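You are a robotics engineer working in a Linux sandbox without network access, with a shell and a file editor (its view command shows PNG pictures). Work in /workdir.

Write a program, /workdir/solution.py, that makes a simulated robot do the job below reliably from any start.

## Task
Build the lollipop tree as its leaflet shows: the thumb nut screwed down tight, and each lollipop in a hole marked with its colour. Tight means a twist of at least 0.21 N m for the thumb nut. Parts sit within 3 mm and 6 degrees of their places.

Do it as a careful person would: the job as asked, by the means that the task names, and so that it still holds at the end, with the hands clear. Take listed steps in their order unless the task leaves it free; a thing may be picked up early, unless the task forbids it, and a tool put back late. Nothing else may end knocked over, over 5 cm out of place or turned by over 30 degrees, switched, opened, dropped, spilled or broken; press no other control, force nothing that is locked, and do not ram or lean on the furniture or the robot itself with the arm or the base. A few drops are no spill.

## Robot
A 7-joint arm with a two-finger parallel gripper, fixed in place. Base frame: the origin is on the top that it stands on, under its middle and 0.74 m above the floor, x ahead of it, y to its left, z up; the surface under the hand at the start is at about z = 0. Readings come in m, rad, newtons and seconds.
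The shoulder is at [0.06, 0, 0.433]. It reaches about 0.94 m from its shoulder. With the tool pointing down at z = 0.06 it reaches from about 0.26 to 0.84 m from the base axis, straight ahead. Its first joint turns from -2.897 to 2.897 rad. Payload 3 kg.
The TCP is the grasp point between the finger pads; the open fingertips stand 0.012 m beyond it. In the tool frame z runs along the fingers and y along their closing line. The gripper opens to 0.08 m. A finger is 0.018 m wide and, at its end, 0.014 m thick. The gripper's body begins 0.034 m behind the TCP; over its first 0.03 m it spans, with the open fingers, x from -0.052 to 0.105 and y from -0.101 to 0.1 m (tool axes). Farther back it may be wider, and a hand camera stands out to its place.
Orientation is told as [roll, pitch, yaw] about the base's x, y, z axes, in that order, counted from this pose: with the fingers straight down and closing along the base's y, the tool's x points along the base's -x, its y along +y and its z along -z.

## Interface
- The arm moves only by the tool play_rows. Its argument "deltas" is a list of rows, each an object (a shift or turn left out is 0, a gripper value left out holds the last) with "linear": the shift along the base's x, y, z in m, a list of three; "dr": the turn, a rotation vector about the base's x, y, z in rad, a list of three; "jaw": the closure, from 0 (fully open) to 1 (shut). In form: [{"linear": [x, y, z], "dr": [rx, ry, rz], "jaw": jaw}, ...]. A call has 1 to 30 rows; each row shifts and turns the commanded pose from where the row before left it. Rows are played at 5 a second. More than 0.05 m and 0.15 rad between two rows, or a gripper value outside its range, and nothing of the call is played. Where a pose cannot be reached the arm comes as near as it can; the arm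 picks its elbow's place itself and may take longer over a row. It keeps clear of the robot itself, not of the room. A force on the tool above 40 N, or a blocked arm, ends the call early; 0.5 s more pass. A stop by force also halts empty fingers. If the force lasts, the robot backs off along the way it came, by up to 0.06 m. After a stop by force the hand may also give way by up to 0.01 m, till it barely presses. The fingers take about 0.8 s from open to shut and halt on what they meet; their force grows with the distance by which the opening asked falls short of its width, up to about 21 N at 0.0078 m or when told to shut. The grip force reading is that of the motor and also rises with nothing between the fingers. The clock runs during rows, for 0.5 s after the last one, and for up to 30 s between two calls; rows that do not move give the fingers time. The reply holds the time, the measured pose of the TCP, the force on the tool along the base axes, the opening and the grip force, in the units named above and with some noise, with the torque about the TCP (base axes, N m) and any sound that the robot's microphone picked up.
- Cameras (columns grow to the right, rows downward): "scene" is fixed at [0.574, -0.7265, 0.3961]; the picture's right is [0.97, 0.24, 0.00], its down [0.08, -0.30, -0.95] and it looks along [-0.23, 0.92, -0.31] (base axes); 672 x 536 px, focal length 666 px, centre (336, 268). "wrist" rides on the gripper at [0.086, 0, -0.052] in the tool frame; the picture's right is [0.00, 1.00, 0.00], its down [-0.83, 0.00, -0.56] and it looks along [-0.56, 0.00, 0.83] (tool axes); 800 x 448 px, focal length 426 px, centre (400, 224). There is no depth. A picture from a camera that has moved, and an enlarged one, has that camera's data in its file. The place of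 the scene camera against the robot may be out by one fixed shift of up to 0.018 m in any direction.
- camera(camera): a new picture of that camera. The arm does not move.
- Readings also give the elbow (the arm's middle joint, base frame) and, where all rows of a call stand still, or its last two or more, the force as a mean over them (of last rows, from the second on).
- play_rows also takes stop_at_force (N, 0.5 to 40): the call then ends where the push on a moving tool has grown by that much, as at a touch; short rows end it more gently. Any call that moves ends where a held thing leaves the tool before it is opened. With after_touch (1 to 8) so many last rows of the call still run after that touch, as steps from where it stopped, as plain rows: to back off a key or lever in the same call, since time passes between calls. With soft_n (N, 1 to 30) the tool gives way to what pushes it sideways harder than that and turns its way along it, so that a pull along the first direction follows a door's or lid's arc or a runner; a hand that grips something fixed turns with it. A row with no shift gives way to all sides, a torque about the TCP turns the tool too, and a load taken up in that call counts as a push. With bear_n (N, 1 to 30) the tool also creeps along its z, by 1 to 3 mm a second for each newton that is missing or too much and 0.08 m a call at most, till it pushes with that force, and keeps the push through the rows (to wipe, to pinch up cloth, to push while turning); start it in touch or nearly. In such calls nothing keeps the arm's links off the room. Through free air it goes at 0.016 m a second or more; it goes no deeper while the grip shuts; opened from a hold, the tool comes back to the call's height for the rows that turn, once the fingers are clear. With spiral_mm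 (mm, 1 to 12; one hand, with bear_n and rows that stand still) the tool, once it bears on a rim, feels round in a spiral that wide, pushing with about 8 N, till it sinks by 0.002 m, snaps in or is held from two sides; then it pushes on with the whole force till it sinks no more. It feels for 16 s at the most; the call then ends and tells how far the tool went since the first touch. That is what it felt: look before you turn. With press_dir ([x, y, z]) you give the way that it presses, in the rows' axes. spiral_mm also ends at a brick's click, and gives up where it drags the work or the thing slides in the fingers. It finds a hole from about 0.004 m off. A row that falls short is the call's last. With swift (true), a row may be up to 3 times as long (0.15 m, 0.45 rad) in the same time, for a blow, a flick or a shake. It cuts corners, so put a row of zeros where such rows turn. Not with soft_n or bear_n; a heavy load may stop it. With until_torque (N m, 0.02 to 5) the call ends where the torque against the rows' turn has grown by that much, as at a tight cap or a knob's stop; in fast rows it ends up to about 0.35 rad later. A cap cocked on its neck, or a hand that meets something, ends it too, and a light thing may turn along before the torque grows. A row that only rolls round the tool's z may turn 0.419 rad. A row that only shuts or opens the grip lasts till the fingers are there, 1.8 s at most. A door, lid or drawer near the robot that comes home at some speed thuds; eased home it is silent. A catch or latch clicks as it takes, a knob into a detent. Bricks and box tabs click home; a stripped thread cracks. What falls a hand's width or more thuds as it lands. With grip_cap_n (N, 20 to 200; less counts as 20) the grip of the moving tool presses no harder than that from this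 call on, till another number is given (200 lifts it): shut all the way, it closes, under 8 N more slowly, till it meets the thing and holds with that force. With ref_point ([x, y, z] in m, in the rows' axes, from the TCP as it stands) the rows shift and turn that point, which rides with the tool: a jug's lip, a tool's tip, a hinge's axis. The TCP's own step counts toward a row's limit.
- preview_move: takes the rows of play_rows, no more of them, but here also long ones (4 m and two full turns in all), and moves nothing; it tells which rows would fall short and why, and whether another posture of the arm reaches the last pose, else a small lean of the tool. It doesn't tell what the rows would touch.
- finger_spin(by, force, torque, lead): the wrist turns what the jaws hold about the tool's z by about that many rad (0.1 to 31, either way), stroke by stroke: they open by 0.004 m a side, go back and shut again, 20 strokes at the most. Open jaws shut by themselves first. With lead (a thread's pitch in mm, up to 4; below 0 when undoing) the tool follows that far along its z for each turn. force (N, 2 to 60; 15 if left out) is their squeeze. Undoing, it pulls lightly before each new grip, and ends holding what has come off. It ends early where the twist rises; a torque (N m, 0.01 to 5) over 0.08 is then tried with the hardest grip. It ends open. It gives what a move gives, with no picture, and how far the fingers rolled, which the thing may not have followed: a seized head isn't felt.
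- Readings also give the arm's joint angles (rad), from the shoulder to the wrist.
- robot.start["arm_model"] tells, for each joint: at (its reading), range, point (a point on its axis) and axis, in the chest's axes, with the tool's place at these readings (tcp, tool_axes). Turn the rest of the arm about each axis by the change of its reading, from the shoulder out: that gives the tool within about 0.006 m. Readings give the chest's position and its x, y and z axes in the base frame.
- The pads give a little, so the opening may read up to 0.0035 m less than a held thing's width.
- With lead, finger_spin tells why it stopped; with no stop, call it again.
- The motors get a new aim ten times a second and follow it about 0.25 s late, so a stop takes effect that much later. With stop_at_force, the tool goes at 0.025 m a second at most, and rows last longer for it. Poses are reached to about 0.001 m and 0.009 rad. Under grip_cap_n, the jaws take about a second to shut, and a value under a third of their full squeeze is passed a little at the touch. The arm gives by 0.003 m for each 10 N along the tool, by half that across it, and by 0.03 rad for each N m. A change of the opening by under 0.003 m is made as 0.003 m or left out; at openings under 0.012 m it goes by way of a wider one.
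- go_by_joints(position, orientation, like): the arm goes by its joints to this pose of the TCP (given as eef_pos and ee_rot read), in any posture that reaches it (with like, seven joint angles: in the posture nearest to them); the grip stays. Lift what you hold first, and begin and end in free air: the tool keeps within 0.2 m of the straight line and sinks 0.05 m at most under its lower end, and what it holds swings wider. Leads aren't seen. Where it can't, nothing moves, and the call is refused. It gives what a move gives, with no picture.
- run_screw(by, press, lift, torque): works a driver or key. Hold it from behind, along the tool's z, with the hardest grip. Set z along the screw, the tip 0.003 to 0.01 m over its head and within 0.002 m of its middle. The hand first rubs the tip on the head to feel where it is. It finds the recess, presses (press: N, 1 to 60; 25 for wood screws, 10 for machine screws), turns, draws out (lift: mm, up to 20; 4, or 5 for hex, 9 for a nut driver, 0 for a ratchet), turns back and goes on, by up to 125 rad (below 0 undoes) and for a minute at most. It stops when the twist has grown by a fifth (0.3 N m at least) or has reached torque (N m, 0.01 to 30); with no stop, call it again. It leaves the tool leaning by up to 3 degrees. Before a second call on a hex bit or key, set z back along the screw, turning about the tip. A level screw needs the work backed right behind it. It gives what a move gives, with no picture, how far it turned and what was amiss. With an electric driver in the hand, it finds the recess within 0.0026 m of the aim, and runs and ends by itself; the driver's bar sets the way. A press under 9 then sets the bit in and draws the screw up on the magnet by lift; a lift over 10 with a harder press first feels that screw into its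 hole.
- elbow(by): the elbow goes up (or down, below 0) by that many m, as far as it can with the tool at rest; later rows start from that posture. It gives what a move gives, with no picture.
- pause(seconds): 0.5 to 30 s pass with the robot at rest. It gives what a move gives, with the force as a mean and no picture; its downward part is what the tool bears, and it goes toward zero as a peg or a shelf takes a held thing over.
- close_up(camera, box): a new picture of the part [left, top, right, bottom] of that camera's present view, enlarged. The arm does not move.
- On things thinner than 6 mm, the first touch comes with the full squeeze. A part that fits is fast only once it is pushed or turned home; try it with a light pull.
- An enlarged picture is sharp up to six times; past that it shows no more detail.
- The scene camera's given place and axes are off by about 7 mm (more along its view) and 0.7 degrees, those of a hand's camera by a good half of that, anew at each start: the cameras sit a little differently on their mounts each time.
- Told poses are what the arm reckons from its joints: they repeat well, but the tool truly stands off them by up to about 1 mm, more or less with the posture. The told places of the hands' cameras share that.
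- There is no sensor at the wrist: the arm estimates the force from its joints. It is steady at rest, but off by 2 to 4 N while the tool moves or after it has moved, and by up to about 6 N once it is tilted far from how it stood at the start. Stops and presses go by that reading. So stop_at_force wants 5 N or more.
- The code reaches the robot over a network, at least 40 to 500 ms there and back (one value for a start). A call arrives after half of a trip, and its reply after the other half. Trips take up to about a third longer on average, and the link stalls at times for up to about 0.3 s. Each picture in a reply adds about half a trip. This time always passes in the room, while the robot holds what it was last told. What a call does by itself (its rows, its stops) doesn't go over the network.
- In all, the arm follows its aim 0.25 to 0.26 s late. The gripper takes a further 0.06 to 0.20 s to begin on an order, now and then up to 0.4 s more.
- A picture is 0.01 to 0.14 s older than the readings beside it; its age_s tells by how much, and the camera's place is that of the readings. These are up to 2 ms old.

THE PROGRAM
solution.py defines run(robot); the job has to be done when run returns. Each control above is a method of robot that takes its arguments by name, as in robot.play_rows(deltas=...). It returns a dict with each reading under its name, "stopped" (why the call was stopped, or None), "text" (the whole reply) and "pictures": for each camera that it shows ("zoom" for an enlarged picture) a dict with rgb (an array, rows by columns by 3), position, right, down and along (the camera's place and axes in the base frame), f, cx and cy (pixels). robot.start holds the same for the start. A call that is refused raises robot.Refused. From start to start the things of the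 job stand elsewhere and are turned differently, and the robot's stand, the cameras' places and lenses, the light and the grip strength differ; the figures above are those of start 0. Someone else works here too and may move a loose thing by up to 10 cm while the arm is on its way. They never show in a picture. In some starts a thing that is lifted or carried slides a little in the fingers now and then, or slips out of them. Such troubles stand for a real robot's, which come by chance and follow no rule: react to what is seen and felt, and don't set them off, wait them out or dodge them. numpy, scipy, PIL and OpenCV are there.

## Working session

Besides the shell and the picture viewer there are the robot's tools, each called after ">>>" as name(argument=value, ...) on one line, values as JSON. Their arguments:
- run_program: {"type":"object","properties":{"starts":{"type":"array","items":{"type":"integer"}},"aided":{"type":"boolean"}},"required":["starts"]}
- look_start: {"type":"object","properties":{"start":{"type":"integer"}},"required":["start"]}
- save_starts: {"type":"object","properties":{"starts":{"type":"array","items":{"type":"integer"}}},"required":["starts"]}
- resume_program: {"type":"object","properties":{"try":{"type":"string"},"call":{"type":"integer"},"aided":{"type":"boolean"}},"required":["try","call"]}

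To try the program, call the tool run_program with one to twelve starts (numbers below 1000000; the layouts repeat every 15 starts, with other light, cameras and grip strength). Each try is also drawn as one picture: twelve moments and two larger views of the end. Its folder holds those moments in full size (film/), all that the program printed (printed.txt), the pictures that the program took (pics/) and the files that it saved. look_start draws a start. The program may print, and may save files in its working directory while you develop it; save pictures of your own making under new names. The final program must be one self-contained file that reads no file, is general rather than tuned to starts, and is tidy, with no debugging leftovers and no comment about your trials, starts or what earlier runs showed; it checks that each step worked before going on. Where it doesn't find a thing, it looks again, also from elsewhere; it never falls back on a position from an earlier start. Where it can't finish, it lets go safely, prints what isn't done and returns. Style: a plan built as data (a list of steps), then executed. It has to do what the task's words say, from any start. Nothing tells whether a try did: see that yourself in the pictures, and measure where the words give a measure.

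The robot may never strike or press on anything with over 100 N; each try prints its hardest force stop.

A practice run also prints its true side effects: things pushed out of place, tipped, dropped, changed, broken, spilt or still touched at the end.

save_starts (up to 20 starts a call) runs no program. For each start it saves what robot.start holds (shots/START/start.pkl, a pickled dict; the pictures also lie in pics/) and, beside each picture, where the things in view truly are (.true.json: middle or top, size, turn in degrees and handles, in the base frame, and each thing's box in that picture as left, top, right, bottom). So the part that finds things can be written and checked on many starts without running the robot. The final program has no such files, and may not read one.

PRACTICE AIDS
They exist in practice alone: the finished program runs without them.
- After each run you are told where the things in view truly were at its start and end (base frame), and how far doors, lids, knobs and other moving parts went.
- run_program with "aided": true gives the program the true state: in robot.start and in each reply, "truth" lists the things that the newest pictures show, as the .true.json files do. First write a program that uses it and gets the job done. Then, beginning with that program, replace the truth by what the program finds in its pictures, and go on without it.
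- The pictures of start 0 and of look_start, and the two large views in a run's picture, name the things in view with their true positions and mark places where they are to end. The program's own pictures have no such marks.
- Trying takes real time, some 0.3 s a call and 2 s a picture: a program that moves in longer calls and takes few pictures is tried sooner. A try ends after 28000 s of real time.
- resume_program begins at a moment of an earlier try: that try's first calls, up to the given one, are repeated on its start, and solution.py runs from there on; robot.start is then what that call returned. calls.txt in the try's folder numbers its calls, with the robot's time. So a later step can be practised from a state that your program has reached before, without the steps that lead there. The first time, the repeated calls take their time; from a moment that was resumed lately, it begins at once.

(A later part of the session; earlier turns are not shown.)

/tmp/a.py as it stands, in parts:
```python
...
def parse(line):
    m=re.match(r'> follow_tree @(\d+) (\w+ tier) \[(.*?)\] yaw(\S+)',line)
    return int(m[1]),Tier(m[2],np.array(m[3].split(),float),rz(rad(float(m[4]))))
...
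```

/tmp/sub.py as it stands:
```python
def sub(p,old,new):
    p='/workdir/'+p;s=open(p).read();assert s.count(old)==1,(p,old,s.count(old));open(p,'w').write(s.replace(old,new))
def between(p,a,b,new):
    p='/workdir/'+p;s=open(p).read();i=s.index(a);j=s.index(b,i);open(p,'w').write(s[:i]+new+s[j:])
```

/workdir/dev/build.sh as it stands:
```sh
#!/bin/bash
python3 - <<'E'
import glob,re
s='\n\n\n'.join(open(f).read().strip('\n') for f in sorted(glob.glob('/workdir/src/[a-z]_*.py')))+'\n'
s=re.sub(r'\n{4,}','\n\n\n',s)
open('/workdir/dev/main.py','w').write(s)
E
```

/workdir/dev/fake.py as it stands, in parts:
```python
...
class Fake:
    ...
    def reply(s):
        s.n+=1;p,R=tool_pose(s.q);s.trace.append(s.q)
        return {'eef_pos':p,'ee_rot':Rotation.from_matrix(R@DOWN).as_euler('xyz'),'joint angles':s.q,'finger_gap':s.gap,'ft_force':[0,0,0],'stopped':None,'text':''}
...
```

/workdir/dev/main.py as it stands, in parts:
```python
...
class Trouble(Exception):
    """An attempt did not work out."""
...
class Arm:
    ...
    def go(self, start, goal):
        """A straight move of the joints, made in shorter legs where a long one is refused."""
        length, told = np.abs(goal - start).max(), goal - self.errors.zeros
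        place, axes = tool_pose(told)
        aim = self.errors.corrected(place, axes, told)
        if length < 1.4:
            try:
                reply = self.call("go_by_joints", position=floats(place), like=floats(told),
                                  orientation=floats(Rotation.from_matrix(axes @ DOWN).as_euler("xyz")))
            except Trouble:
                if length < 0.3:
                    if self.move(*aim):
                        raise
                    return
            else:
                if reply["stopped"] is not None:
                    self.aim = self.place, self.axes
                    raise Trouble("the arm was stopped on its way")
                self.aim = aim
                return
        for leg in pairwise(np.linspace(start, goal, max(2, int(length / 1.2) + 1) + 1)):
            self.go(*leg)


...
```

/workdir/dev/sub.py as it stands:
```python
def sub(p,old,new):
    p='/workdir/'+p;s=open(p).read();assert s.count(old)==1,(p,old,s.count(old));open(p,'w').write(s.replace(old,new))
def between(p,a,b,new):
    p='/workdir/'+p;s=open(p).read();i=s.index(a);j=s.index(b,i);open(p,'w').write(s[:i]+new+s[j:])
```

```bash
cd /workdir && cat src/j_steps.py
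```

```text
# ---------------------------------------------------------------- the steps

STROKE, SEATING_TWIST = 2.6, 0.15
TIGHTENING_TWISTS = 0.3, 0.35, 0.35
PROVING_TWISTS = 0.3, 0.3, 0.26, 0.26, 0.23, 0.23  # the lower ones are for when something slips at the higher
ROCKING = 0.0095, -0.006, 0.0095, -0.006, 0.0
HOLE_CAPTURE = 0.0013  # how far off a hole's middle a tip still slips in


def rock(bench, lollipop, way):
    """Rocks the head of a standing lollipop to and fro along a way, between open fingers."""
    arm, facing = bench.arm, replace(lollipop, axes=rz(bearing(way)) @ DOWN)
    offers = fittings(bench, bench.room(lollipop), [facing], ROCKING_HOLD, rad([90, -90]))
    visit = need(first(offers), "reach the lollipop")
    arm.grip(visit.gap)
    bench.travel(visit.empty.q)
    come_in(bench, visit.empty, visit.place, visit.axes)
    arm.move(visit.place + np.outer(ROCKING, unit(way)), step=0.0032)
    withdraw(bench)
    bench.known = False


def empty_block(bench):
    """Draws a lollipop out of its block; if it is jammed at the edge of its hole, rocks it loose instead."""
    lollipop, block = first(bench.in_blocks().items())
    views = bench.look_closely(lollipop, lollipop.place + 0.04 * lollipop.stick, 0.06)
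    seen, way = find_stance(need(views, "look at the block"), lollipop, block)
    lollipop.place, lollipop.axes = seen.place, seen.axes
    if norm(way) > 0.002:
        return rock(bench, lollipop, way)
    make_room_for(bench, [lollipop])


def measure_post(bench):
    """Looks down on the post for its exact place and the heading of its flats."""
    foot = bench.find("foot")
    distance, azimuth, tilt, roll = grid([0.15, 0.19, 0.25], spins(45), rad([0, 6, 12]), spins(20))
    distance, azimuth, tilt, roll = (a[(tilt > 0) | (azimuth == 0)] for a in (distance, azimuth, tilt, roll))
    view = bench.look_at(foot.place + POST_SHOULDER * UP, distance, azimuth, tilt, roll, 8 * distance + 8 * tilt)
    seen = bench.look_again(foot, view, reaches=WIDE)
    post = find_post(bench.zoom(view, seen.world(circle(0.016, POST_SHOULDER))), seen)
    foot.place, foot.axes, bench.post_measured = post.place, post.axes, True


def slide_foot(bench, site):
    """Moves the foot by its post, just clear of the table."""
    arm, foot, lift = bench.arm, bench.find("foot"), 0.008 * UP
    room = bench.room(foot)
    for visit in visits(bench, room, [foot.taken_as(Post)], POST_HOLDS, spins(90)):
        place, axes = tool_poses(site.place, site.axes, visit.held.place, visit.held.axes)
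        above = settle(visit.empty.q, place + visit.empty.shifts[-1], axes)
        path = None if above is None else track(above, [place], axes)
        if path is not None and clearance(room, path, visit.gap).min() > 0.01:
            take(bench, replace(visit, thing=foot, loaded=replace(visit.loaded, shifts=np.array([0 * lift, lift]))))
            arm.move(place + lift, axes, step=0.012)
            arm.move(arm.aim[0] - 1.2 * lift, stop_at_force=8)
            foot, bench.post_measured = bench.held.moved(arm.place, arm.axes), False
            return let_go(bench, visit, Foot("foot", at_height(foot.place, 0), rz(foot.yaw)))
    raise NoWay("there is no way to slide the foot")


def clear_site(bench):
    """Shifts a part from beside the foot, as long as there is one that the tree would keep the hand from."""
    parts = crowding(bench)
    if parts:
        return make_room_for(bench, parts)
    bench.cleared_at = bench.find("foot").place


def place_foot(bench):
    """Slides the foot to where the hand can reach all the holes, unless it stands so."""
    measure_post(bench)
    site = better_site(bench)
    if site:
        return slide_foot(bench, site)
    bench.handy_at = bench.find("foot").place


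def foot_stayed(bench, place):
    """Whether the foot still stands at the place, or has been built on."""
    built_on = bench.screwed_down or any(map(bench.on_post, bench.named("large tier")))
    return built_on or (place is not None and any(norm(foot.place - place) < 0.01 for foot in bench.named("foot")))


def measure_held_tier(bench):
    view = bench.picture()
    tier = fit(bench.held.moved(*view.hand), [view], ANYHOW, WIDE, (0.002, 0.04))
    if not confirmed(tier, [view]):
        raise Trouble(f"the {tier.name} is askew in the fingers")
    bench.held = fit(tier.taken_as(WholeTier), [view], ANYHOW, FINE, (0.001, 0.02)).taken_as(Tier).seen_from(*view.hand)


def feel_for_post(bench):
    bench.arm.play([{}] * 5, bear_n=10, spiral_mm=4, press_dir=[0, 0, -1])


def lower_tier(bench, visit, seat):
    """Threads the held tier on the post and lowers it to its seat."""
    measure_held_tier(bench)
    place, axes = tool_poses(seat.place, seat.axes, bench.held.place, bench.held.axes)
    come_in(bench, visit.loaded, place, axes, short=STUD_TOP + 0.006 - seat.place[2])
    for attempt in range(4):
        above = press_down(bench, place, 0.004, 10)
        if above < 0.003:
            break
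        if attempt % 2:
            feel_for_post(bench)
    if abs(above) > 0.004:
        raise Trouble(f"the {seat.name} did not slide down to its seat")


def mount_tier(bench, name):
    if not bench.post_measured and not bench.mounted("large tier") and not bench.on_post(bench.find(name)):
        measure_post(bench)
    tier, foot = bench.find(name), bench.find("foot")
    seat = Tier(name, at_height(foot.place, tier.kind.seat), foot.axes)
    pick = pick_for_post(bench, tier, seat, spins(90),
                         lambda places, axes, _: 0.6 * np.abs(wrap(bearing(axes[..., 2]) - tier.yaw, np.pi / 2)))
    if pick is None:
        return make_room_for(bench, [tier])
    take(bench, pick)
    with trying(bench, pick):
        measure_held_tier(bench)
        visit = carry(bench, fittings(bench, bench.room(), [seat], bench.holds.only(bench.held), spins(90)))
        with trying(bench, visit):
            lower_tier(bench, visit, seat)
    let_go(bench, visit, seat)
    bench.follow_tree(seat, bench.picture())


def wound_wrist(places, axes, _):
    """How much a hand that points down is disliked for a last joint that is not wound back for a stroke."""
    wrist = bearing(places - SHOULDER) - bearing(-axes[..., 0])
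    return 3 * np.maximum(0, np.abs(wrap(wrist - (JOINT_LOW[6] + JOINT_HIGH[6] - STROKE) / 2)) - 0.4)


def set_nut_on_stud(bench, pick, seat):
    take(bench, pick)
    visit = carry(bench, fittings(bench, bench.room(), [seat], bench.holds.only(bench.held), spins(10), wound_wrist))
    axis = bench.follow_tree(bench.find("small tier"), bench.picture()).place
    place, axes = tool_poses(at_height(axis, NUT_SEAT), seat.axes, bench.held.place, bench.held.axes)
    come_in(bench, visit.loaded, place, axes, short=STUD_TOP + 0.006 - NUT_SEAT)
    if press_down(bench, place, 0.002, 6) > THREAD_LENGTH + 0.003:
        feel_for_post(bench)
    offset = bench.arm.place - place
    if abs(offset[2] - THREAD_LENGTH) > 0.003 or norm(offset[:2]) > 0.0025:
        raise Trouble("the nut did not settle on the stud")
    bench.held = None
    bench.things.append(replace(seat, place=at_height(axis, NUT_SEAT)))
    return visit


def twist_nut(arm, wound_back, by, force, torque):
    """Turns the nut in strokes from a pose of the hand, and tells whether the twist rose to the torque."""
    wound = (turn_between(arm.aim[1], wound_back)[2] + 0.8) % (2 * np.pi) - 0.8
    for axes in (rz(-wound / 2) @ wound_back, wound_back):
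        arm.move(arm.aim[0], axes)
    try:
        reply = arm.call("finger_spin", by=by, force=force, torque=torque, lead=THREAD_PITCH_MM)
    finally:
        arm.aim = arm.place, arm.axes
        arm.grip(nut_holds().gaps[1])
    if reply["finger_gap"] < EMPTY_GAP:
        raise Trouble("the nut is not between the fingers")
    return "torque" in (reply["stopped"] or "")


def spin_nut(bench):
    """Runs the nut down, tightens it with the hardest grip, and tells whether it then withstands a twist."""
    twist = partial(twist_nut, bench.arm, bench.arm.aim[1])
    seated = any(twist(6 * STROKE, 15, SEATING_TWIST) for _ in range(6))
    for torque in TIGHTENING_TWISTS:
        if not twist(STROKE / 2, 60, torque):
            break
    tight = any(twist(STROKE / 2, 60, torque) for torque in PROVING_TWISTS)
    bench.way_out = bench.arm.place + np.array([0 * UP, 0.06 * UP])
    withdraw(bench)
    return seated and tight


def check_nut_seated(bench):
    """Finds the tree under the hand, which may have turned with the nut, and measures the nut's height."""
    view, tier, nut = bench.picture(), bench.find("large tier"), bench.find("nut")
    guesses = [Tier(tier.name, at_height(bench.arm.place, tier.kind.seat), rz(tier.yaw - turn))
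               for turn in rad(np.arange(0, 90, 3))]
    bench.move_tree(tier, max(guesses, key=lambda guess: support(guess, view, reach=0.004)[0]))
    for name in TIERS:
        bench.follow_tree(bench.find(name), view)
    nut.place = at_height(nut.place, NUT_SEAT)
    if bench.look_again(nut, view, (2,), WIDE).place[2] > NUT_SEAT + 0.0025:
        raise Trouble("the nut did not come down to its seat")


def screw_nut(bench):
    nut = bench.find("nut")
    seat = Nut("nut", at_height(bench.find("foot").place, NUT_SEAT), np.eye(3))
    if bench.on_post(nut):
        visit = need(first(picks(bench, bench.room(nut), nut, nut_holds(), dislike=wound_wrist)), "reach the nut")
        approach(bench, visit)
    elif pick := nut.upright and pick_for_post(bench, nut, seat, spins(10)):
        visit = set_nut_on_stud(bench, pick, seat)
    else:
        return make_room_for(bench, [nut])
    with trying(bench, visit):
        tight = spin_nut(bench)
    check_nut_seated(bench)
    bench.screwed_down, bench.nut_tight = True, tight


def hover_over_hole(bench, colour):
    """Holds the lollipop upright with its tip just over a free hole, and returns the visit and a picture from there."""
    for _ in range(3):
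        withdraw(bench)
        visit = carry(bench, plantings(bench, standing_in(bench, colour), bench.holds.only(bench.held)))
        with trying(bench, visit):
            views = [bench.picture()]
            come_in(bench, visit.loaded, visit.place, visit.axes, short=HOLE_DEPTH + 0.01)
        views.append(bench.picture())
        bench.held = find_held_lollipop(views, visit.held)
        if norm(bench.held.stick - visit.held.stick) < 0.06 and norm(bench.held.place - visit.held.place) < 0.003:
            break
    return visit, views[-1]


def put_tip_in(bench, hole):
    """Lowers the stick into the hole and tells whether it went in; after a miss, tries the likeliest spot left."""
    arm = bench.arm

    def tip():
        return bench.held.moved(arm.place, arm.axes).tip

    along, across = grid(np.arange(-0.008, 0.0081, 0.0004), np.arange(-0.004, 0.0041, 0.0004))
    sight = arm.axes @ (bench.held.tip - bench.camera.seat)
    spots = hole + np.column_stack([along, across, 0 * along]) @ rz(bearing(sight)).T
    odds = (1 + (along / 0.003) ** 2 + (across / 0.0014) ** 2) ** -2
    caught = np.exp(-(norm(spots[:, None] - spots) / HOLE_CAPTURE) ** 4)
    for _ in range(10):
        spot = spots[(caught @ odds).argmax()]
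        for height in (0.007, 0.005, 0.0035):
            if arm.move(arm.aim[0] + spot + height * UP - tip(), step=0.004):
                return False
            if norm((spot - tip())[:2]) < 0.0005:
                break
        if press_down(bench, arm.place + (hole - tip() - HOLE_DEPTH)[2] * UP, 0.0015, 10) < HOLE_DEPTH / 2:
            return True
        odds = odds * (1 - 0.85 * caught[norm(spots - tip()).argmin()])
        arm.move(arm.aim[0] + 0.008 * UP)
    return False


def stand_in_hole(bench, colour):
    """Puts the held lollipop into a free hole of its colour, and returns the visit and the hole."""
    for _ in range(2):
        visit, view = hover_over_hole(bench, colour)
        tier, k = min(bench.holes(colour), key=lambda hole: norm(hole[0].holes()[hole[1]][1] - visit.thing.tip))
        hole = bench.follow_tree(tier, view).holes()[k][1]
        if put_tip_in(bench, hole):
            return visit, hole
        bench.setbacks.append(visit)
    raise Trouble(f"the {bench.held.title} did not find its hole")


def plant_lollipop(bench, colour):
    if not bench.loose(colour) or not standing_in(bench, colour):
        raise Trouble(f"no {colour} lollipop or no hole for it was found")
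    pick = pick_for_planting(bench, colour)
    if pick is None:
        return make_room_for(bench, bench.loose(colour))
    take(bench, pick)
    with trying(bench, pick):
        bench.held = find_held_lollipop([bench.picture()], bench.held)
        visit, hole = stand_in_hole(bench, colour)
    lollipop = standing(colour, hole)
    let_go(bench, visit, lollipop)
    bench.look_again(lollipop.taken_as(WrappedHead), bench.picture(), FREE, WIDE)


def planted_enough(bench, colour, count):
    return sum(map(bool, bench.planted(colour))) >= count


# ---------------------------------------------------------------- the plan

@dataclass(frozen=True)
class Step:
    goal: str
    act: Callable
    done: Callable
    vital: bool = True  # whether the later steps depend on it
    patience: int = 18  # each try uses up one, and a trouble two more


PLAN = [
    Step("the parts found", take_stock, lambda bench: bench.known, patience=60),
    Step("the lollipops out of the blocks", empty_block, lambda bench: not bench.in_blocks(), vital=False),
    Step("room round the foot", clear_site, lambda bench: foot_stayed(bench, bench.cleared_at), vital=False),
    Step("the foot within reach", place_foot, lambda bench: foot_stayed(bench, bench.handy_at), vital=False,
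         patience=9),
    *(Step(f"the {name} on the post", partial(mount_tier, name=name), partial(Bench.mounted, name=name))
      for name in TIERS),
    Step("the thumb nut screwed down", screw_nut, lambda bench: bench.screwed_down, patience=30),
    Step("the thumb nut tight", screw_nut, lambda bench: bench.nut_tight, vital=False, patience=4),
    *(Step(f"{colour} lollipop {count} in its hole", partial(plant_lollipop, colour=colour),
           partial(planted_enough, colour=colour, count=count), vital=False)
      for colour in LOLLIPOP_COLOURS for count in (1, 2, 3, 4)),
    Step("the tree looked over", take_stock, lambda bench: bench.checked),
]


def next_step(bench, spent):
    """The first step that is not done and is still worth a try, or None."""
    for step in PLAN:
        if not step.done(bench):
            if spent[step] < step.patience:
                return step
            if step.vital:
                return None
    return None


def run(robot):
    bench, spent = Bench(robot), Counter()
    while step := next_step(bench, spent):
        spent[step] += 1
        bench.checked = False
        try:
            step.act(bench)
        except (Trouble, ValueError, IndexError, cv2.error) as trouble:  # a fit can fail on too poor a picture
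            print(f"{step.goal}: {trouble}; looking again")
            spent[step] += 2
            bench.known = False
    with suppress(Trouble):
        abandon(bench)
    undone = [step.goal for step in PLAN if not step.done(bench)]
    print("Not done: " + "; ".join(undone) if undone else "The tree is built.")
```

```bash
cd /workdir/dev && python3 - <<'EOF'
from sub import *
sub('src/c_robot.py','''raise Trouble("the arm was stopped on its way")''','''raise Trouble("the arm stopped on its way: " + reply["stopped"].split(";")[0])''')
EOF
cd /workdir && dev/build.sh && cp dev/main.py solution.py && diff solution.py dev/good_050.py; awk 'length>120' solution.py | wc -l; python3 -c "import ast;ast.parse(open('solution.py').read())"
```

```text
646c646
<                     raise Trouble("the arm stopped on its way: " + reply["stopped"].split(";")[0])
---
>                     raise Trouble("the arm was stopped on its way")
0
```

>>> run_program(starts=[156,157,158,159,160,161])

```text
start 156: the program ran to its end; ended at 1130 s after 582 calls; force stops 0; side effects: none; picture: runs/054_start156/film.png
truly, at the start (base frame, m): lollipop tree foot middle [0.318, -0.26, 0.079], turned -92.0 degrees; large tier middle [0.227, -0.049, 0.03], turned -95.0 degrees; small tier middle [0.196, -0.4, 0.025], turned 96.0 degrees; red lollipop middle [0.29, -0.485, 0.008], turned 38.0 degrees; yellow lollipop middle [0.308, 0.116, 0.008], turned -26.0 degrees; red lollipop middle [0.488, -0.519, 0.009], turned 72.0 degrees; yellow lollipop middle [0.108, -0.51, 0.008], turned -95.0 degrees; red lollipop middle [0.485, -0.083, 0.008], turned -42.0 degrees; yellow lollipop middle [0.287, -0.627, 0.008], turned -59.0 degrees; red lollipop middle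 [0.456, -0.247, 0.008], turned 128.0 degrees; yellow lollipop middle [0.58, -0.555, 0.008], turned -79.0 degrees; green lollipop middle [0.175, -0.62, 0.008], turned -1.0 degrees; green lollipop middle [0.414, -0.288, 0.016], turned -40.0 degrees; green lollipop middle [0.221, -0.281, 0.016], turned -148.0 degrees; green lollipop middle [0.418, -0.348, 0.008], turned 43.0 degrees; thumb nut middle [0.477, -0.38, 0.013], turned 53.0 degrees
truly, at the end (base frame, m): lollipop tree foot middle [0.318, -0.319, 0.079], turned -92.0 degrees; large tier middle [0.319, -0.319, 0.065], turned 178.0 degrees; small tier middle [0.318, -0.319, 0.12], turned 89.0 degrees; red lollipop middle [0.322, -0.244, 0.085], turned 53.0 degrees; yellow lollipop middle [0.263, -0.374, 0.085], turned -143.0 degrees; red lollipop middle [0.314, -0.397, 0.085], turned -111.0 degrees; yellow lollipop middle [0.268, -0.262, 0.085], turned 172.0 degrees; red lollipop middle [0.398, -0.323, 0.085], turned -8.0 degrees; yellow lollipop middle [0.375, -0.266, 0.085], turned 38.0 degrees; red lollipop middle [0.24, -0.318, 0.085], turned 180.0 degrees; yellow lollipop middle [0.373, -0.376, 0.085], turned -53.0 degrees; green lollipop middle [0.344, -0.347, 0.145], turned -68.0 degrees; green lollipop middle [0.29, -0.294, 0.145], turned 180.0 degrees; green lollipop middle [0.289, -0.348, 0.145], turned 6.0 degrees; green lollipop middle [0.345, -0.294, 0.145], turned 38.0 degrees; thumb nut middle [0.318, -0.319, 0.158], turned 55.0 degrees
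room round the foot: the green lollipop is not where it was; looking again
The tree is built.

start 157: the program ran to its end; ended at 1217 s after 532 calls; force stops 0; side effects: none; picture: runs/054_start157/film.png
truly, at the start (base frame, m): lollipop tree foot middle [0.395, 0.091, 0.079], turned 52.0 degrees; large tier middle [0.609, 0.202, 0.03], turned -132.0 degrees; red lollipop middle [0.289, -0.335, 0.008], turned -74.0 degrees; yellow lollipop middle [0.647, -0.047, 0.008], turned -68.0 degrees; red lollipop middle [0.259, -0.075, 0.008], turned -143.0 degrees; yellow lollipop middle [0.181, -0.155, 0.008], turned -119.0 degrees; red lollipop middle [0.593, -0.088, 0.008], turned -162.0 degrees; yellow lollipop middle [0.487, -0.105, 0.008], turned 57.0 degrees; red lollipop middle [0.833, 0.225, 0.008], turned -7.0 degrees; yellow lollipop middle [0.442, -0.027, 0.008], turned -75.0 degrees; green lollipop middle [0.08, -0.218, 0.008], turned 36.0 degrees; green lollipop middle [0.432, -0.227, 0.009], turned -105.0 degrees; green lollipop middle [0.402, -0.104, 0.008], turned 3.0 degrees; green lollipop middle [0.524, -0.061, 0.008], turned 4.0 degrees; thumb nut middle [0.317, -0.42, 0.013], turned 65.0 degrees; wide lollipop block middle [0.322, -0.209, 0.014], turned -135.0 degrees
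truly, at the end (base frame, m): lollipop tree foot middle [0.454, 0.09, 0.079], turned 53.0 degrees; large tier middle [0.453, 0.09, 0.065], turned 144.0 degrees; small tier middle [0.454, 0.09, 0.12], turned -36.0 degrees; red lollipop middle [0.501, 0.152, 0.085], turned 15.0 degrees; yellow lollipop middle [0.532, 0.1, 0.085], turned 8.0 degrees; red lollipop middle [0.391, 0.138, 0.085], turned 135.0 degrees; yellow lollipop middle [0.441, 0.166, 0.085], turned 135.0 degrees; red lollipop middle [0.407, 0.026, 0.085], turned 150.0 degrees; yellow lollipop middle [0.463, 0.014, 0.085], turned -123.0 degrees; red lollipop middle [0.517, 0.044, 0.085], turned -7.0 degrees; yellow lollipop middle [0.375, 0.078, 0.085], turned -127.0 degrees; green lollipop middle [0.461, 0.053, 0.145], turned -38.0 degrees; green lollipop middle [0.494, 0.095, 0.145], turned 139.0 degrees; green lollipop middle [0.418, 0.084, 0.145], turned 57.0 degrees; green lollipop middle [0.449, 0.13, 0.145], turned 45.0 degrees; thumb nut middle [0.454, 0.09, 0.158], turned 175.0 degrees
green lollipop 4 in its hole: the green lollipop is not where it was; looking again
The tree is built.

start 158: the program ran to its end; ended at 1192 s after 551 calls; force stops 0; side effects: none; picture: runs/054_start158/film.png
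truly, at the start (base frame, m): lollipop tree foot middle [0.408, -0.03, 0.079], turned -49.0 degrees; large tier middle [0.257, 0.131, 0.03], turned -58.0 degrees; small tier middle [0.483, -0.198, 0.025], turned 135.0 degrees; red lollipop middle [0.525, 0.054, 0.008], turned 112.0 degrees; yellow lollipop middle [0.151, 0.36, 0.008], turned 96.0 degrees; red lollipop middle [0.332, -0.173, 0.008], turned -117.0 degrees; yellow lollipop middle [0.523, 0.107, 0.008], turned -7.0 degrees; red lollipop middle [0.394, 0.412, 0.008], turned 154.0 degrees; yellow lollipop middle [0.829, -0.08, 0.008], turned 1.0 degrees; red lollipop middle [0.208, 0.307, 0.008], turned 75.0 degrees; yellow lollipop middle [0.693, -0.003, 0.008], turned 35.0 degrees; green lollipop middle [0.615, 0.048, 0.008], turned 92.0 degrees; green lollipop middle [0.763, -0.244, 0.009], turned -127.0 degrees; green lollipop middle [0.557, -0.141, 0.009], turned -62.0 degrees; green lollipop middle [0.478, 0.184, 0.009], turned 40.0 degrees; thumb nut middle [0.548, -0.367, 0.013], turned 77.0 degrees
truly, at the end (base frame, m): lollipop tree foot middle [0.407, -0.031, 0.079], turned -51.0 degrees; large tier middle [0.407, -0.031, 0.065], turned -51.0 degrees; small tier middle [0.408, -0.031, 0.12], turned 129.0 degrees; red lollipop middle [0.36, 0.031, 0.085], turned 90.0 degrees; yellow lollipop middle [0.33, -0.024, 0.085], turned -112.0 degrees; red lollipop middle [0.345, -0.081, 0.085], turned -105.0 degrees; yellow lollipop middle [0.4, -0.107, 0.085], turned -83.0 degrees; red lollipop middle [0.469, 0.018, 0.085], turned 37.0 degrees; yellow lollipop middle [0.414, 0.048, 0.085], turned 83.0 degrees; red lollipop middle [0.457, -0.093, 0.085], turned -72.0 degrees; yellow lollipop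 middle [0.483, -0.039, 0.085], turned -53.0 degrees; green lollipop middle [0.444, -0.033, 0.145], turned -22.0 degrees; green lollipop middle [0.414, 0.007, 0.145], turned -150.0 degrees; green lollipop middle [0.371, -0.028, 0.145], turned -23.0 degrees; green lollipop middle [0.404, -0.071, 0.145], turned -60.0 degrees; thumb nut middle [0.407, -0.031, 0.158], turned 136.0 degrees
green lollipop 3 in its hole: the green lollipop is not where it was; looking again
The tree is built.

start 159: the program ran to its end; ended at 1250 s after 571 calls; force stops 0; side effects: none; picture: runs/054_start159/film.png
truly, at the start (base frame, m): lollipop tree foot middle [0.303, -0.22, 0.079], turned 82.0 degrees; large tier middle [0.25, -0.03, 0.03], turned -91.0 degrees; small tier middle [0.113, -0.38, 0.025], turned 77.0 degrees; red lollipop middle [0.363, -0.65, 0.008], turned -84.0 degrees; yellow lollipop middle [0.476, 0.135, 0.008], turned 55.0 degrees; red lollipop middle [0.491, -0.396, 0.009], turned -50.0 degrees; yellow lollipop middle [0.479, -0.22, 0.008], turned -36.0 degrees; red lollipop middle [0.094, -0.248, 0.008], turned -175.0 degrees; yellow lollipop middle [0.198, -0.185, 0.008], turned -107.0 degrees; red lollipop middle [0.35, 0.12, 0.009], turned -136.0 degrees; yellow lollipop middle [0.412, -0.323, 0.008], turned -95.0 degrees; green lollipop middle [0.492, -0.451, 0.047], turned -25.0 degrees; green lollipop middle [0.224, -0.585, 0.009], turned -95.0 degrees; green lollipop middle [0.241, -0.332, 0.008], turned -48.0 degrees; green lollipop middle [0.408, -0.264, 0.008], turned -70.0 degrees; thumb nut middle [0.098, -0.524, 0.013], turned -156.0 degrees
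truly, at the end (base frame, m): lollipop tree foot middle [0.346, -0.263, 0.079], turned 81.0 degrees; large tier middle [0.346, -0.262, 0.065], turned 171.0 degrees; small tier middle [0.346, -0.262, 0.12], turned 81.0 degrees; red lollipop middle [0.424, -0.276, 0.085], turned -30.0 degrees; yellow lollipop middle [0.391, -0.327, 0.085], turned -81.0 degrees; red lollipop middle [0.334, -0.341, 0.085], turned 118.0 degrees; yellow lollipop middle [0.282, -0.309, 0.085], turned -113.0 degrees; red lollipop middle [0.272, -0.249, 0.085], turned -153.0 degrees; yellow lollipop middle [0.3, -0.199, 0.085], turned 98.0 degrees; red lollipop middle [0.358, -0.189, 0.085], turned -99.0 degrees; yellow lollipop middle [0.41, -0.216, 0.085], turned 59.0 degrees; green lollipop middle [0.369, -0.296, 0.145], turned -128.0 degrees; green lollipop middle [0.379, -0.24, 0.145], turned 24.0 degrees; green lollipop middle [0.313, -0.286, 0.145], turned -143.0 degrees; green lollipop middle [0.324, -0.232, 0.145], turned -8.0 degrees; thumb nut middle [0.346, -0.263, 0.158], turned 39.0 degrees
room round the foot: there is no way to get there; looking again
room round the foot: the red lollipop is not where it was; looking again
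red lollipop 2 in its hole: the red lollipop is not where it was; looking again
The tree is built.

start 160: the program ran to its end; ended at 1070 s after 574 calls; force stops 0; side effects: none; picture: runs/054_start160/film.png
truly, at the start (base frame, m): lollipop tree foot middle [0.421, 0.016, 0.079], turned -48.0 degrees; large tier middle [0.234, 0.145, 0.03], turned -40.0 degrees; small tier middle [0.265, -0.109, 0.025], turned 34.0 degrees; red lollipop middle [0.705, -0.033, 0.008], turned -49.0 degrees; yellow lollipop middle [0.155, 0.302, 0.008], turned -112.0 degrees; red lollipop middle [0.431, -0.321, 0.008], turned -53.0 degrees; yellow lollipop middle [0.795, -0.073, 0.008], turned -176.0 degrees; red lollipop middle [0.495, -0.1, 0.008], turned -56.0 degrees; yellow lollipop middle [0.747, -0.118, 0.008], turned -138.0 degrees; red lollipop middle [0.268, 0.404, 0.008], turned 163.0 degrees; yellow lollipop middle [0.736, -0.274, 0.008], turned 34.0 degrees; green lollipop middle [0.543, -0.267, 0.009], turned -60.0 degrees; green lollipop middle [0.488, 0.154, 0.009], turned 146.0 degrees; green lollipop middle [0.442, -0.204, 0.009], turned -120.0 degrees; green lollipop middle [0.551, 0.074, 0.009], turned -122.0 degrees; thumb nut middle [0.636, 0.045, 0.013], turned 34.0 degrees
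truly, at the end (base frame, m): lollipop tree foot middle [0.441, 0.014, 0.079], turned -48.0 degrees; large tier middle [0.441, 0.014, 0.065], turned -138.0 degrees; small tier middle [0.441, 0.014, 0.12], turned 42.0 degrees; red lollipop middle [0.5, 0.067, 0.085], turned 38.0 degrees; yellow lollipop middle [0.365, 0.018, 0.085], turned 179.0 degrees; red lollipop middle [0.387, 0.072, 0.085], turned 128.0 degrees; yellow lollipop middle [0.52, 0.009, 0.085], turned -8.0 degrees; red lollipop middle [0.384, -0.036, 0.085], turned -127.0 degrees; yellow lollipop middle [0.438, -0.062, 0.085], turned -97.0 degrees; red lollipop middle [0.491, -0.041, 0.085], turned -60.0 degrees; yellow lollipop middle [0.443, 0.093, 0.085], turned 90.0 degrees; green lollipop middle [0.481, 0.011, 0.145], turned -8.0 degrees; green lollipop middle [0.441, -0.026, 0.145], turned -34.0 degrees; green lollipop middle [0.445, 0.054, 0.145], turned 179.0 degrees; green lollipop middle [0.406, 0.017, 0.145], turned -170.0 degrees; thumb nut middle [0.441, 0.014, 0.158], turned 78.0 degrees
room round the foot: the green lollipop is not where it was; looking again
room round the foot: the green lollipop is not where it was; looking again
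The tree is built.

start 161: the program ran to its end; ended at 1329 s after 569 calls; force stops 0; side effects: none; picture: runs/054_start161/film.png
truly, at the start (base frame, m): lollipop tree foot middle [0.289, -0.264, 0.079], turned -79.0 degrees; large tier middle [0.293, -0.036, 0.03], turned -80.0 degrees; small tier middle [0.114, -0.422, 0.025], turned -131.0 degrees; red lollipop middle [0.133, -0.582, 0.009], turned 141.0 degrees; yellow lollipop middle [0.527, 0.096, 0.008], turned 128.0 degrees; red lollipop middle [0.267, -0.397, 0.008], turned -86.0 degrees; yellow lollipop middle [0.535, -0.543, 0.008], turned -72.0 degrees; red lollipop middle [0.412, -0.27, 0.008], turned -18.0 degrees; yellow lollipop middle [0.465, -0.403, 0.008], turned -56.0 degrees; red lollipop middle [0.547, -0.004, 0.008], turned -49.0 degrees; yellow lollipop middle [0.245, -0.475, 0.008], turned -114.0 degrees; green lollipop middle [0.255, -0.668, 0.008], turned -130.0 degrees; green lollipop middle [0.317, -0.504, 0.031], turned -70.0 degrees; green lollipop middle [0.435, -0.63, 0.009], turned 46.0 degrees; green lollipop middle [0.467, -0.24, 0.009], turned 106.0 degrees; thumb nut middle [0.108, -0.307, 0.013], turned -142.0 degrees
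truly, at the end (base frame, m): lollipop tree foot middle [0.329, -0.332, 0.079], turned -77.0 degrees; large tier middle [0.329, -0.332, 0.065], turned -77.0 degrees; small tier middle [0.329, -0.332, 0.12], turned -78.0 degrees; red lollipop middle [0.406, -0.316, 0.085], turned -162.0 degrees; yellow lollipop middle [0.394, -0.373, 0.085], turned 112.0 degrees; red lollipop middle [0.313, -0.258, 0.085], turned 68.0 degrees; yellow lollipop middle [0.288, -0.4, 0.085], turned -128.0 degrees; red lollipop middle [0.252, -0.348, 0.085], turned -13.0 degrees; yellow lollipop middle [0.261, -0.291, 0.085], turned 149.0 degrees; red lollipop middle [0.346, -0.407, 0.085], turned -89.0 degrees; yellow lollipop middle [0.367, -0.267, 0.085], turned 60.0 degrees; green lollipop middle [0.352, -0.299, 0.145], turned -1.0 degrees; green lollipop middle [0.309, -0.365, 0.145], turned -84.0 degrees; green lollipop middle [0.363, -0.354, 0.145], turned -104.0 degrees; green lollipop middle [0.299, -0.313, 0.145], turned -83.0 degrees; thumb nut middle [0.329, -0.332, 0.158], turned -150.0 degrees
room round the foot: the red lollipop is not where it was; looking again
green lollipop 4 in its hole: the green lollipop is not where it was; looking again
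yellow lollipop 1 in its hole: the yellow lollipop slipped in the fingers; looking again
The tree is built.
```

>>> run_program(starts=[162,163,164,165,166,167])

```text
start 162: the program ran to its end; ended at 1447 s after 665 calls; force stops 0; side effects: none; picture: runs/055_start162/film.png
truly, at the start (base frame, m): lollipop tree foot middle [0.292, -0.161, 0.079], turned -95.0 degrees; large tier middle [0.247, 0.035, 0.03], turned -94.0 degrees; small tier middle [0.112, -0.295, 0.025], turned 31.0 degrees; red lollipop middle [0.188, -0.542, 0.008], turned -92.0 degrees; yellow lollipop middle [0.491, 0.063, 0.008], turned 152.0 degrees; red lollipop middle [0.27, -0.307, 0.008], turned -31.0 degrees; yellow lollipop middle [0.491, -0.314, 0.008], turned -29.0 degrees; red lollipop middle [0.452, -0.083, 0.008], turned 144.0 degrees; yellow lollipop middle [0.425, -0.288, 0.008], turned -105.0 degrees; red lollipop middle [0.486, -0.184, 0.008], turned -66.0 degrees; yellow lollipop middle [0.449, -0.337, 0.008], turned 29.0 degrees; green lollipop middle [0.169, -0.431, 0.008], turned -165.0 degrees; green lollipop middle [0.477, -0.13, 0.008], turned 19.0 degrees; green lollipop middle [0.41, -0.179, 0.008], turned 37.0 degrees; green lollipop middle [0.383, 0.217, 0.009], turned -142.0 degrees; thumb nut middle [0.482, -0.472, 0.013], turned -169.0 degrees
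truly, at the end (base frame, m): lollipop tree foot middle [0.375, -0.222, 0.079], turned -99.0 degrees; large tier middle [0.375, -0.222, 0.065], turned 171.0 degrees; small tier middle [0.375, -0.222, 0.12], turned -9.0 degrees; red lollipop middle [0.297, -0.21, 0.085], turned -150.0 degrees; yellow lollipop middle [0.421, -0.286, 0.085], turned -60.0 degrees; red lollipop middle [0.363, -0.301, 0.085], turned -112.0 degrees; yellow lollipop middle [0.44, -0.176, 0.085], turned -130.0 degrees; red lollipop middle [0.451, -0.234, 0.085], turned -53.0 degrees; yellow lollipop middle [0.33, -0.157, 0.085], turned 112.0 degrees; red lollipop middle [0.388, -0.144, 0.085], turned 74.0 degrees; yellow lollipop middle [0.311, -0.268, 0.085], turned -172.0 degrees; green lollipop middle [0.345, -0.244, 0.145], turned -90.0 degrees; green lollipop middle [0.353, -0.193, 0.145], turned -106.0 degrees; green lollipop middle [0.399, -0.255, 0.145], turned -75.0 degrees; green lollipop middle [0.408, -0.198, 0.145], turned 37.0 degrees; thumb nut middle [0.375, -0.222, 0.158], turned -98.0 degrees
the foot within reach: the foot is not where it was; looking again
room round the foot: the yellow lollipop is not where it was; looking again
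room round the foot: the hand met something on its way in; looking again
The tree is built.

start 163: the program ran to its end; ended at 1101 s after 543 calls; force stops 0; side effects: none; picture: runs/055_start163/film.png
truly, at the start (base frame, m): lollipop tree foot middle [0.414, 0.032, 0.079], turned -45.0 degrees; large tier middle [0.251, 0.139, 0.03], turned -43.0 degrees; small tier middle [0.585, -0.312, 0.025], turned 66.0 degrees; red lollipop middle [0.585, 0.059, 0.008], turned -46.0 degrees; yellow lollipop middle [0.438, 0.249, 0.008], turned 8.0 degrees; red lollipop middle [0.775, -0.012, 0.008], turned -17.0 degrees; yellow lollipop middle [0.528, 0.135, 0.008], turned 58.0 degrees; red lollipop middle [0.208, 0.413, 0.008], turned -152.0 degrees; yellow lollipop middle [0.655, -0.221, 0.008], turned 68.0 degrees; red lollipop middle [0.336, 0.387, 0.008], turned 93.0 degrees; yellow lollipop middle [0.476, -0.114, 0.008], turned 26.0 degrees; green lollipop middle [0.513, -0.088, 0.008], turned -109.0 degrees; green lollipop middle [0.469, -0.267, 0.009], turned 15.0 degrees; green lollipop middle [0.37, -0.146, 0.008], turned 88.0 degrees; green lollipop middle [0.47, 0.173, 0.008], turned -15.0 degrees; thumb nut middle [0.237, -0.157, 0.013], turned -157.0 degrees
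truly, at the end (base frame, m): lollipop tree foot middle [0.447, 0.012, 0.079], turned -60.0 degrees; large tier middle [0.446, 0.013, 0.065], turned -150.0 degrees; small tier middle [0.446, 0.013, 0.12], turned 121.0 degrees; red lollipop middle [0.379, -0.024, 0.085], turned -105.0 degrees; yellow lollipop middle [0.52, -0.009, 0.085], turned -15.0 degrees; red lollipop middle [0.512, 0.052, 0.085], turned 30.0 degrees; yellow lollipop middle [0.428, -0.061, 0.085], turned -135.0 degrees; red lollipop middle [0.409, 0.08, 0.085], turned 60.0 degrees; yellow lollipop middle [0.465, 0.089, 0.085], turned 68.0 degrees; red lollipop middle [0.487, -0.055, 0.085], turned -68.0 degrees; yellow lollipop middle [0.372, 0.032, 0.085], turned 120.0 degrees; green lollipop middle [0.438, -0.026, 0.145], turned -90.0 degrees; green lollipop middle [0.485, 0.003, 0.145], turned -177.0 degrees; green lollipop middle [0.458, 0.051, 0.145], turned 52.0 degrees; green lollipop middle [0.412, 0.021, 0.145], turned -69.0 degrees; thumb nut middle [0.447, 0.012, 0.158], turned 143.0 degrees
green lollipop 4 in its hole: the green lollipop is not where it was; looking again
The tree is built.

start 164: the program ran to its end; ended at 1394 s after 700 calls; force stops 0; side effects: none; picture: runs/055_start164/film.png
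truly, at the start (base frame, m): lollipop tree foot middle [0.354, 0.098, 0.079], turned -25.0 degrees; large tier middle [0.498, 0.265, 0.03], turned -145.0 degrees; red lollipop middle [0.278, -0.288, 0.052], turned -17.0 degrees; yellow lollipop middle [0.795, 0.243, 0.008], turned 46.0 degrees; red lollipop middle [0.435, -0.26, 0.008], turned -124.0 degrees; yellow lollipop middle [0.381, -0.362, 0.008], turned -103.0 degrees; red lollipop middle [0.507, -0.146, 0.008], turned -120.0 degrees; yellow lollipop middle [0.488, -0.174, 0.008], turned -107.0 degrees; red lollipop middle [0.795, 0.065, 0.008], turned -12.0 degrees; yellow lollipop middle [0.334, -0.424, 0.008], turned 155.0 degrees; green lollipop middle [0.446, -0.067, 0.008], turned -11.0 degrees; green lollipop middle [0.118, -0.197, 0.008], turned -62.0 degrees; green lollipop middle [0.524, 0.019, 0.008], turned 26.0 degrees; green lollipop middle [0.591, -0.07, 0.008], turned -36.0 degrees; thumb nut middle [0.384, -0.286, 0.013], turned 123.0 degrees; long lollipop block middle [0.693, 0.071, 0.014], turned -135.0 degrees
truly, at the end (base frame, m): lollipop tree foot middle [0.436, 0.021, 0.079], turned -33.0 degrees; large tier middle [0.436, 0.021, 0.065], turned 147.0 degrees; small tier middle [0.436, 0.021, 0.12], turned -123.0 degrees; red lollipop middle [0.369, 0.064, 0.085], turned 88.0 degrees; yellow lollipop middle [0.359, 0.007, 0.085], turned -135.0 degrees; red lollipop middle [0.503, -0.021, 0.085], turned -37.0 degrees; yellow lollipop middle [0.513, 0.039, 0.085], turned 0.0 degrees; red lollipop middle [0.393, -0.046, 0.085], turned -90.0 degrees; yellow lollipop middle [0.42, 0.098, 0.085], turned 98.0 degrees; red lollipop middle [0.477, 0.088, 0.085], turned 67.0 degrees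; yellow lollipop middle [0.452, -0.056, 0.085], turned -82.0 degrees; green lollipop middle [0.401, 0.012, 0.145], turned -37.0 degrees; green lollipop middle [0.475, 0.029, 0.145], turned 1.0 degrees; green lollipop middle [0.428, 0.06, 0.145], turned 83.0 degrees; green lollipop middle [0.444, -0.015, 0.145], turned 173.0 degrees; thumb nut middle [0.436, 0.021, 0.158], turned -119.0 degrees
the foot within reach: the foot is not where it was; looking again
room round the foot: the green lollipop is not where it was; looking again
The tree is built.

start 165: the program ran to its end; ended at 1395 s after 619 calls; force stops 0; side effects: none; picture: runs/055_start165/film.png
truly, at the start (base frame, m): lollipop tree foot middle [0.272, 0.173, 0.079], turned -45.0 degrees; large tier middle [0.064, 0.315, 0.03], turned -45.0 degrees; small tier middle [0.203, -0.059, 0.025], turned -157.0 degrees; red lollipop middle [0.632, -0.08, 0.008], turned 28.0 degrees; yellow lollipop middle [0.344, 0.286, 0.008], turned -159.0 degrees; red lollipop middle [0.345, -0.156, 0.008], turned -81.0 degrees; yellow lollipop middle [0.51, -0.15, 0.008], turned 44.0 degrees; red lollipop middle [0.394, 0.211, 0.008], turned 43.0 degrees; yellow lollipop middle [0.489, 0.144, 0.008], turned 15.0 degrees; red lollipop middle [0.177, 0.521, 0.008], turned -8.0 degrees; yellow lollipop middle [0.349, -0.064, 0.008], turned 78.0 degrees; green lollipop middle [0.677, 0.106, 0.008], turned -80.0 degrees; green lollipop middle [0.442, -0.105, 0.008], turned -7.0 degrees; green lollipop middle [0.56, 0.087, 0.008], turned 175.0 degrees; green lollipop middle [0.484, 0.208, 0.011], turned -75.0 degrees; thumb nut middle [0.262, 0.029, 0.013], turned 29.0 degrees
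truly, at the end (base frame, m): lollipop tree foot middle [0.361, 0.169, 0.079], turned -48.0 degrees; large tier middle [0.361, 0.17, 0.065], turned -138.0 degrees; small tier middle [0.361, 0.169, 0.12], turned 132.0 degrees; red lollipop middle [0.418, 0.219, 0.085], turned 0.0 degrees; yellow lollipop middle [0.364, 0.249, 0.085], turned 45.0 degrees; red lollipop middle [0.415, 0.112, 0.085], turned -31.0 degrees; yellow lollipop middle [0.439, 0.164, 0.085], turned -54.0 degrees; red lollipop middle [0.309, 0.225, 0.085], turned 97.0 degrees; yellow lollipop middle [0.359, 0.092, 0.085], turned -60.0 degrees; red lollipop middle [0.304, 0.116, 0.085], turned -82.0 degrees; yellow lollipop middle [0.282, 0.175, 0.085], turned 135.0 degrees; green lollipop middle [0.365, 0.209, 0.145], turned 60.0 degrees; green lollipop middle [0.323, 0.173, 0.145], turned 14.0 degrees; green lollipop middle [0.401, 0.167, 0.145], turned -1.0 degrees; green lollipop middle [0.359, 0.129, 0.145], turned -90.0 degrees; thumb nut middle [0.361, 0.169, 0.158], turned -127.0 degrees
the foot within reach: there is no way to get there; looking again
The tree is built.

start 166: the program ran to its end; ended at 1143 s after 565 calls; force stops 0; side effects: none; picture: runs/055_start166/film.png
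truly, at the start (base frame, m): lollipop tree foot middle [0.224, -0.268, 0.079], turned -80.0 degrees; large tier middle [0.24, -0.068, 0.03], turned -96.0 degrees; small tier middle [0.037, -0.453, 0.025], turned -178.0 degrees; red lollipop middle [0.245, -0.441, 0.008], turned -35.0 degrees; yellow lollipop middle [0.422, 0.085, 0.008], turned 103.0 degrees; red lollipop middle [0.399, -0.356, 0.008], turned -11.0 degrees; yellow lollipop middle [0.112, -0.628, 0.009], turned -14.0 degrees; red lollipop middle [0.391, -0.222, 0.008], turned 94.0 degrees; yellow lollipop middle [0.424, -0.617, 0.008], turned -67.0 degrees; red lollipop middle [0.509, 0.051, 0.008], turned 54.0 degrees; yellow lollipop middle [0.241, -0.716, 0.008], turned -111.0 degrees; green lollipop middle [0.182, -0.548, 0.008], turned -48.0 degrees; green lollipop middle [0.507, -0.523, 0.009], turned 12.0 degrees; green lollipop middle [0.248, -0.336, 0.008], turned 87.0 degrees; green lollipop middle [0.287, 0.086, 0.009], turned 158.0 degrees; thumb nut middle [0.187, -0.433, 0.013], turned 22.0 degrees
truly, at the end (base frame, m): lollipop tree foot middle [0.28, -0.324, 0.079], turned -87.0 degrees; large tier middle [0.281, -0.324, 0.065], turned -177.0 degrees; small tier middle [0.281, -0.324, 0.12], turned -87.0 degrees; red lollipop middle [0.201, -0.33, 0.085], turned -72.0 degrees; yellow lollipop middle [0.228, -0.383, 0.085], turned -127.0 degrees; red lollipop middle [0.278, -0.245, 0.085], turned 90.0 degrees; yellow lollipop middle [0.334, -0.266, 0.085], turned 29.0 degrees; red lollipop middle [0.357, -0.32, 0.085], turned -8.0 degrees; yellow lollipop middle [0.221, -0.272, 0.085], turned -180.0 degrees; red lollipop middle [0.284, -0.403, 0.085], turned -120.0 degrees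; yellow lollipop middle [0.339, -0.377, 0.085], turned -53.0 degrees; green lollipop middle [0.308, -0.294, 0.145], turned 29.0 degrees; green lollipop middle [0.255, -0.354, 0.145], turned -114.0 degrees; green lollipop middle [0.252, -0.301, 0.145], turned 149.0 degrees; green lollipop middle [0.311, -0.348, 0.145], turned 23.0 degrees; thumb nut middle [0.28, -0.324, 0.158], turned 93.0 degrees
the small tier on the post: the small tier is not where it was; looking again
The tree is built.

start 167: the program ran to its end; ended at 1079 s after 554 calls; force stops 1, the hardest at 40 N; side effects: none; picture: runs/055_start167/film.png
truly, at the start (base frame, m): lollipop tree foot middle [0.282, -0.205, 0.079], turned -92.0 degrees; large tier middle [0.243, 0.0, 0.03], turned -86.0 degrees; small tier middle [0.068, -0.19, 0.025], turned 150.0 degrees; red lollipop middle [0.491, -0.568, 0.008], turned -101.0 degrees; yellow lollipop middle [0.376, 0.188, 0.009], turned 62.0 degrees; red lollipop middle [0.05, -0.489, 0.008], turned -78.0 degrees; yellow lollipop middle [0.124, -0.342, 0.008], turned -39.0 degrees; red lollipop middle [0.313, -0.316, 0.008], turned 49.0 degrees; yellow lollipop middle [0.19, -0.341, 0.008], turned -47.0 degrees; red lollipop middle [0.447, 0.074, 0.008], turned 36.0 degrees; yellow lollipop middle [0.35, -0.66, 0.008], turned 179.0 degrees; green lollipop middle [0.177, -0.473, 0.008], turned 24.0 degrees; green lollipop middle [0.259, -0.402, 0.009], turned 52.0 degrees; green lollipop middle [0.431, -0.444, 0.009], turned -83.0 degrees; green lollipop middle [0.417, -0.219, 0.009], turned 146.0 degrees; thumb nut middle [0.022, -0.323, 0.013], turned 121.0 degrees
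truly, at the end (base frame, m): lollipop tree foot middle [0.304, -0.28, 0.079], turned -107.0 degrees; large tier middle [0.304, -0.281, 0.065], turned -107.0 degrees; small tier middle [0.304, -0.281, 0.12], turned 163.0 degrees; red lollipop middle [0.283, -0.355, 0.085], turned -112.0 degrees; yellow lollipop middle [0.372, -0.242, 0.085], turned 54.0 degrees; red lollipop middle [0.228, -0.258, 0.085], turned 173.0 degrees; yellow lollipop middle [0.234, -0.318, 0.085], turned 173.0 degrees; red lollipop middle [0.328, -0.205, 0.085], turned 75.0 degrees; yellow lollipop middle [0.267, -0.21, 0.085], turned 120.0 degrees; red lollipop middle [0.379, -0.304, 0.085], turned -59.0 degrees; yellow lollipop middle [0.34, -0.35, 0.085], turned -67.0 degrees; green lollipop middle [0.34, -0.264, 0.145], turned -31.0 degrees; green lollipop middle [0.287, -0.244, 0.145], turned -3.0 degrees; green lollipop middle [0.27, -0.301, 0.145], turned -63.0 degrees; green lollipop middle [0.323, -0.317, 0.145], turned 54.0 degrees; thumb nut middle [0.304, -0.28, 0.158], turned -159.0 degrees
room round the foot: the green lollipop is not where it was; looking again
The tree is built.
```

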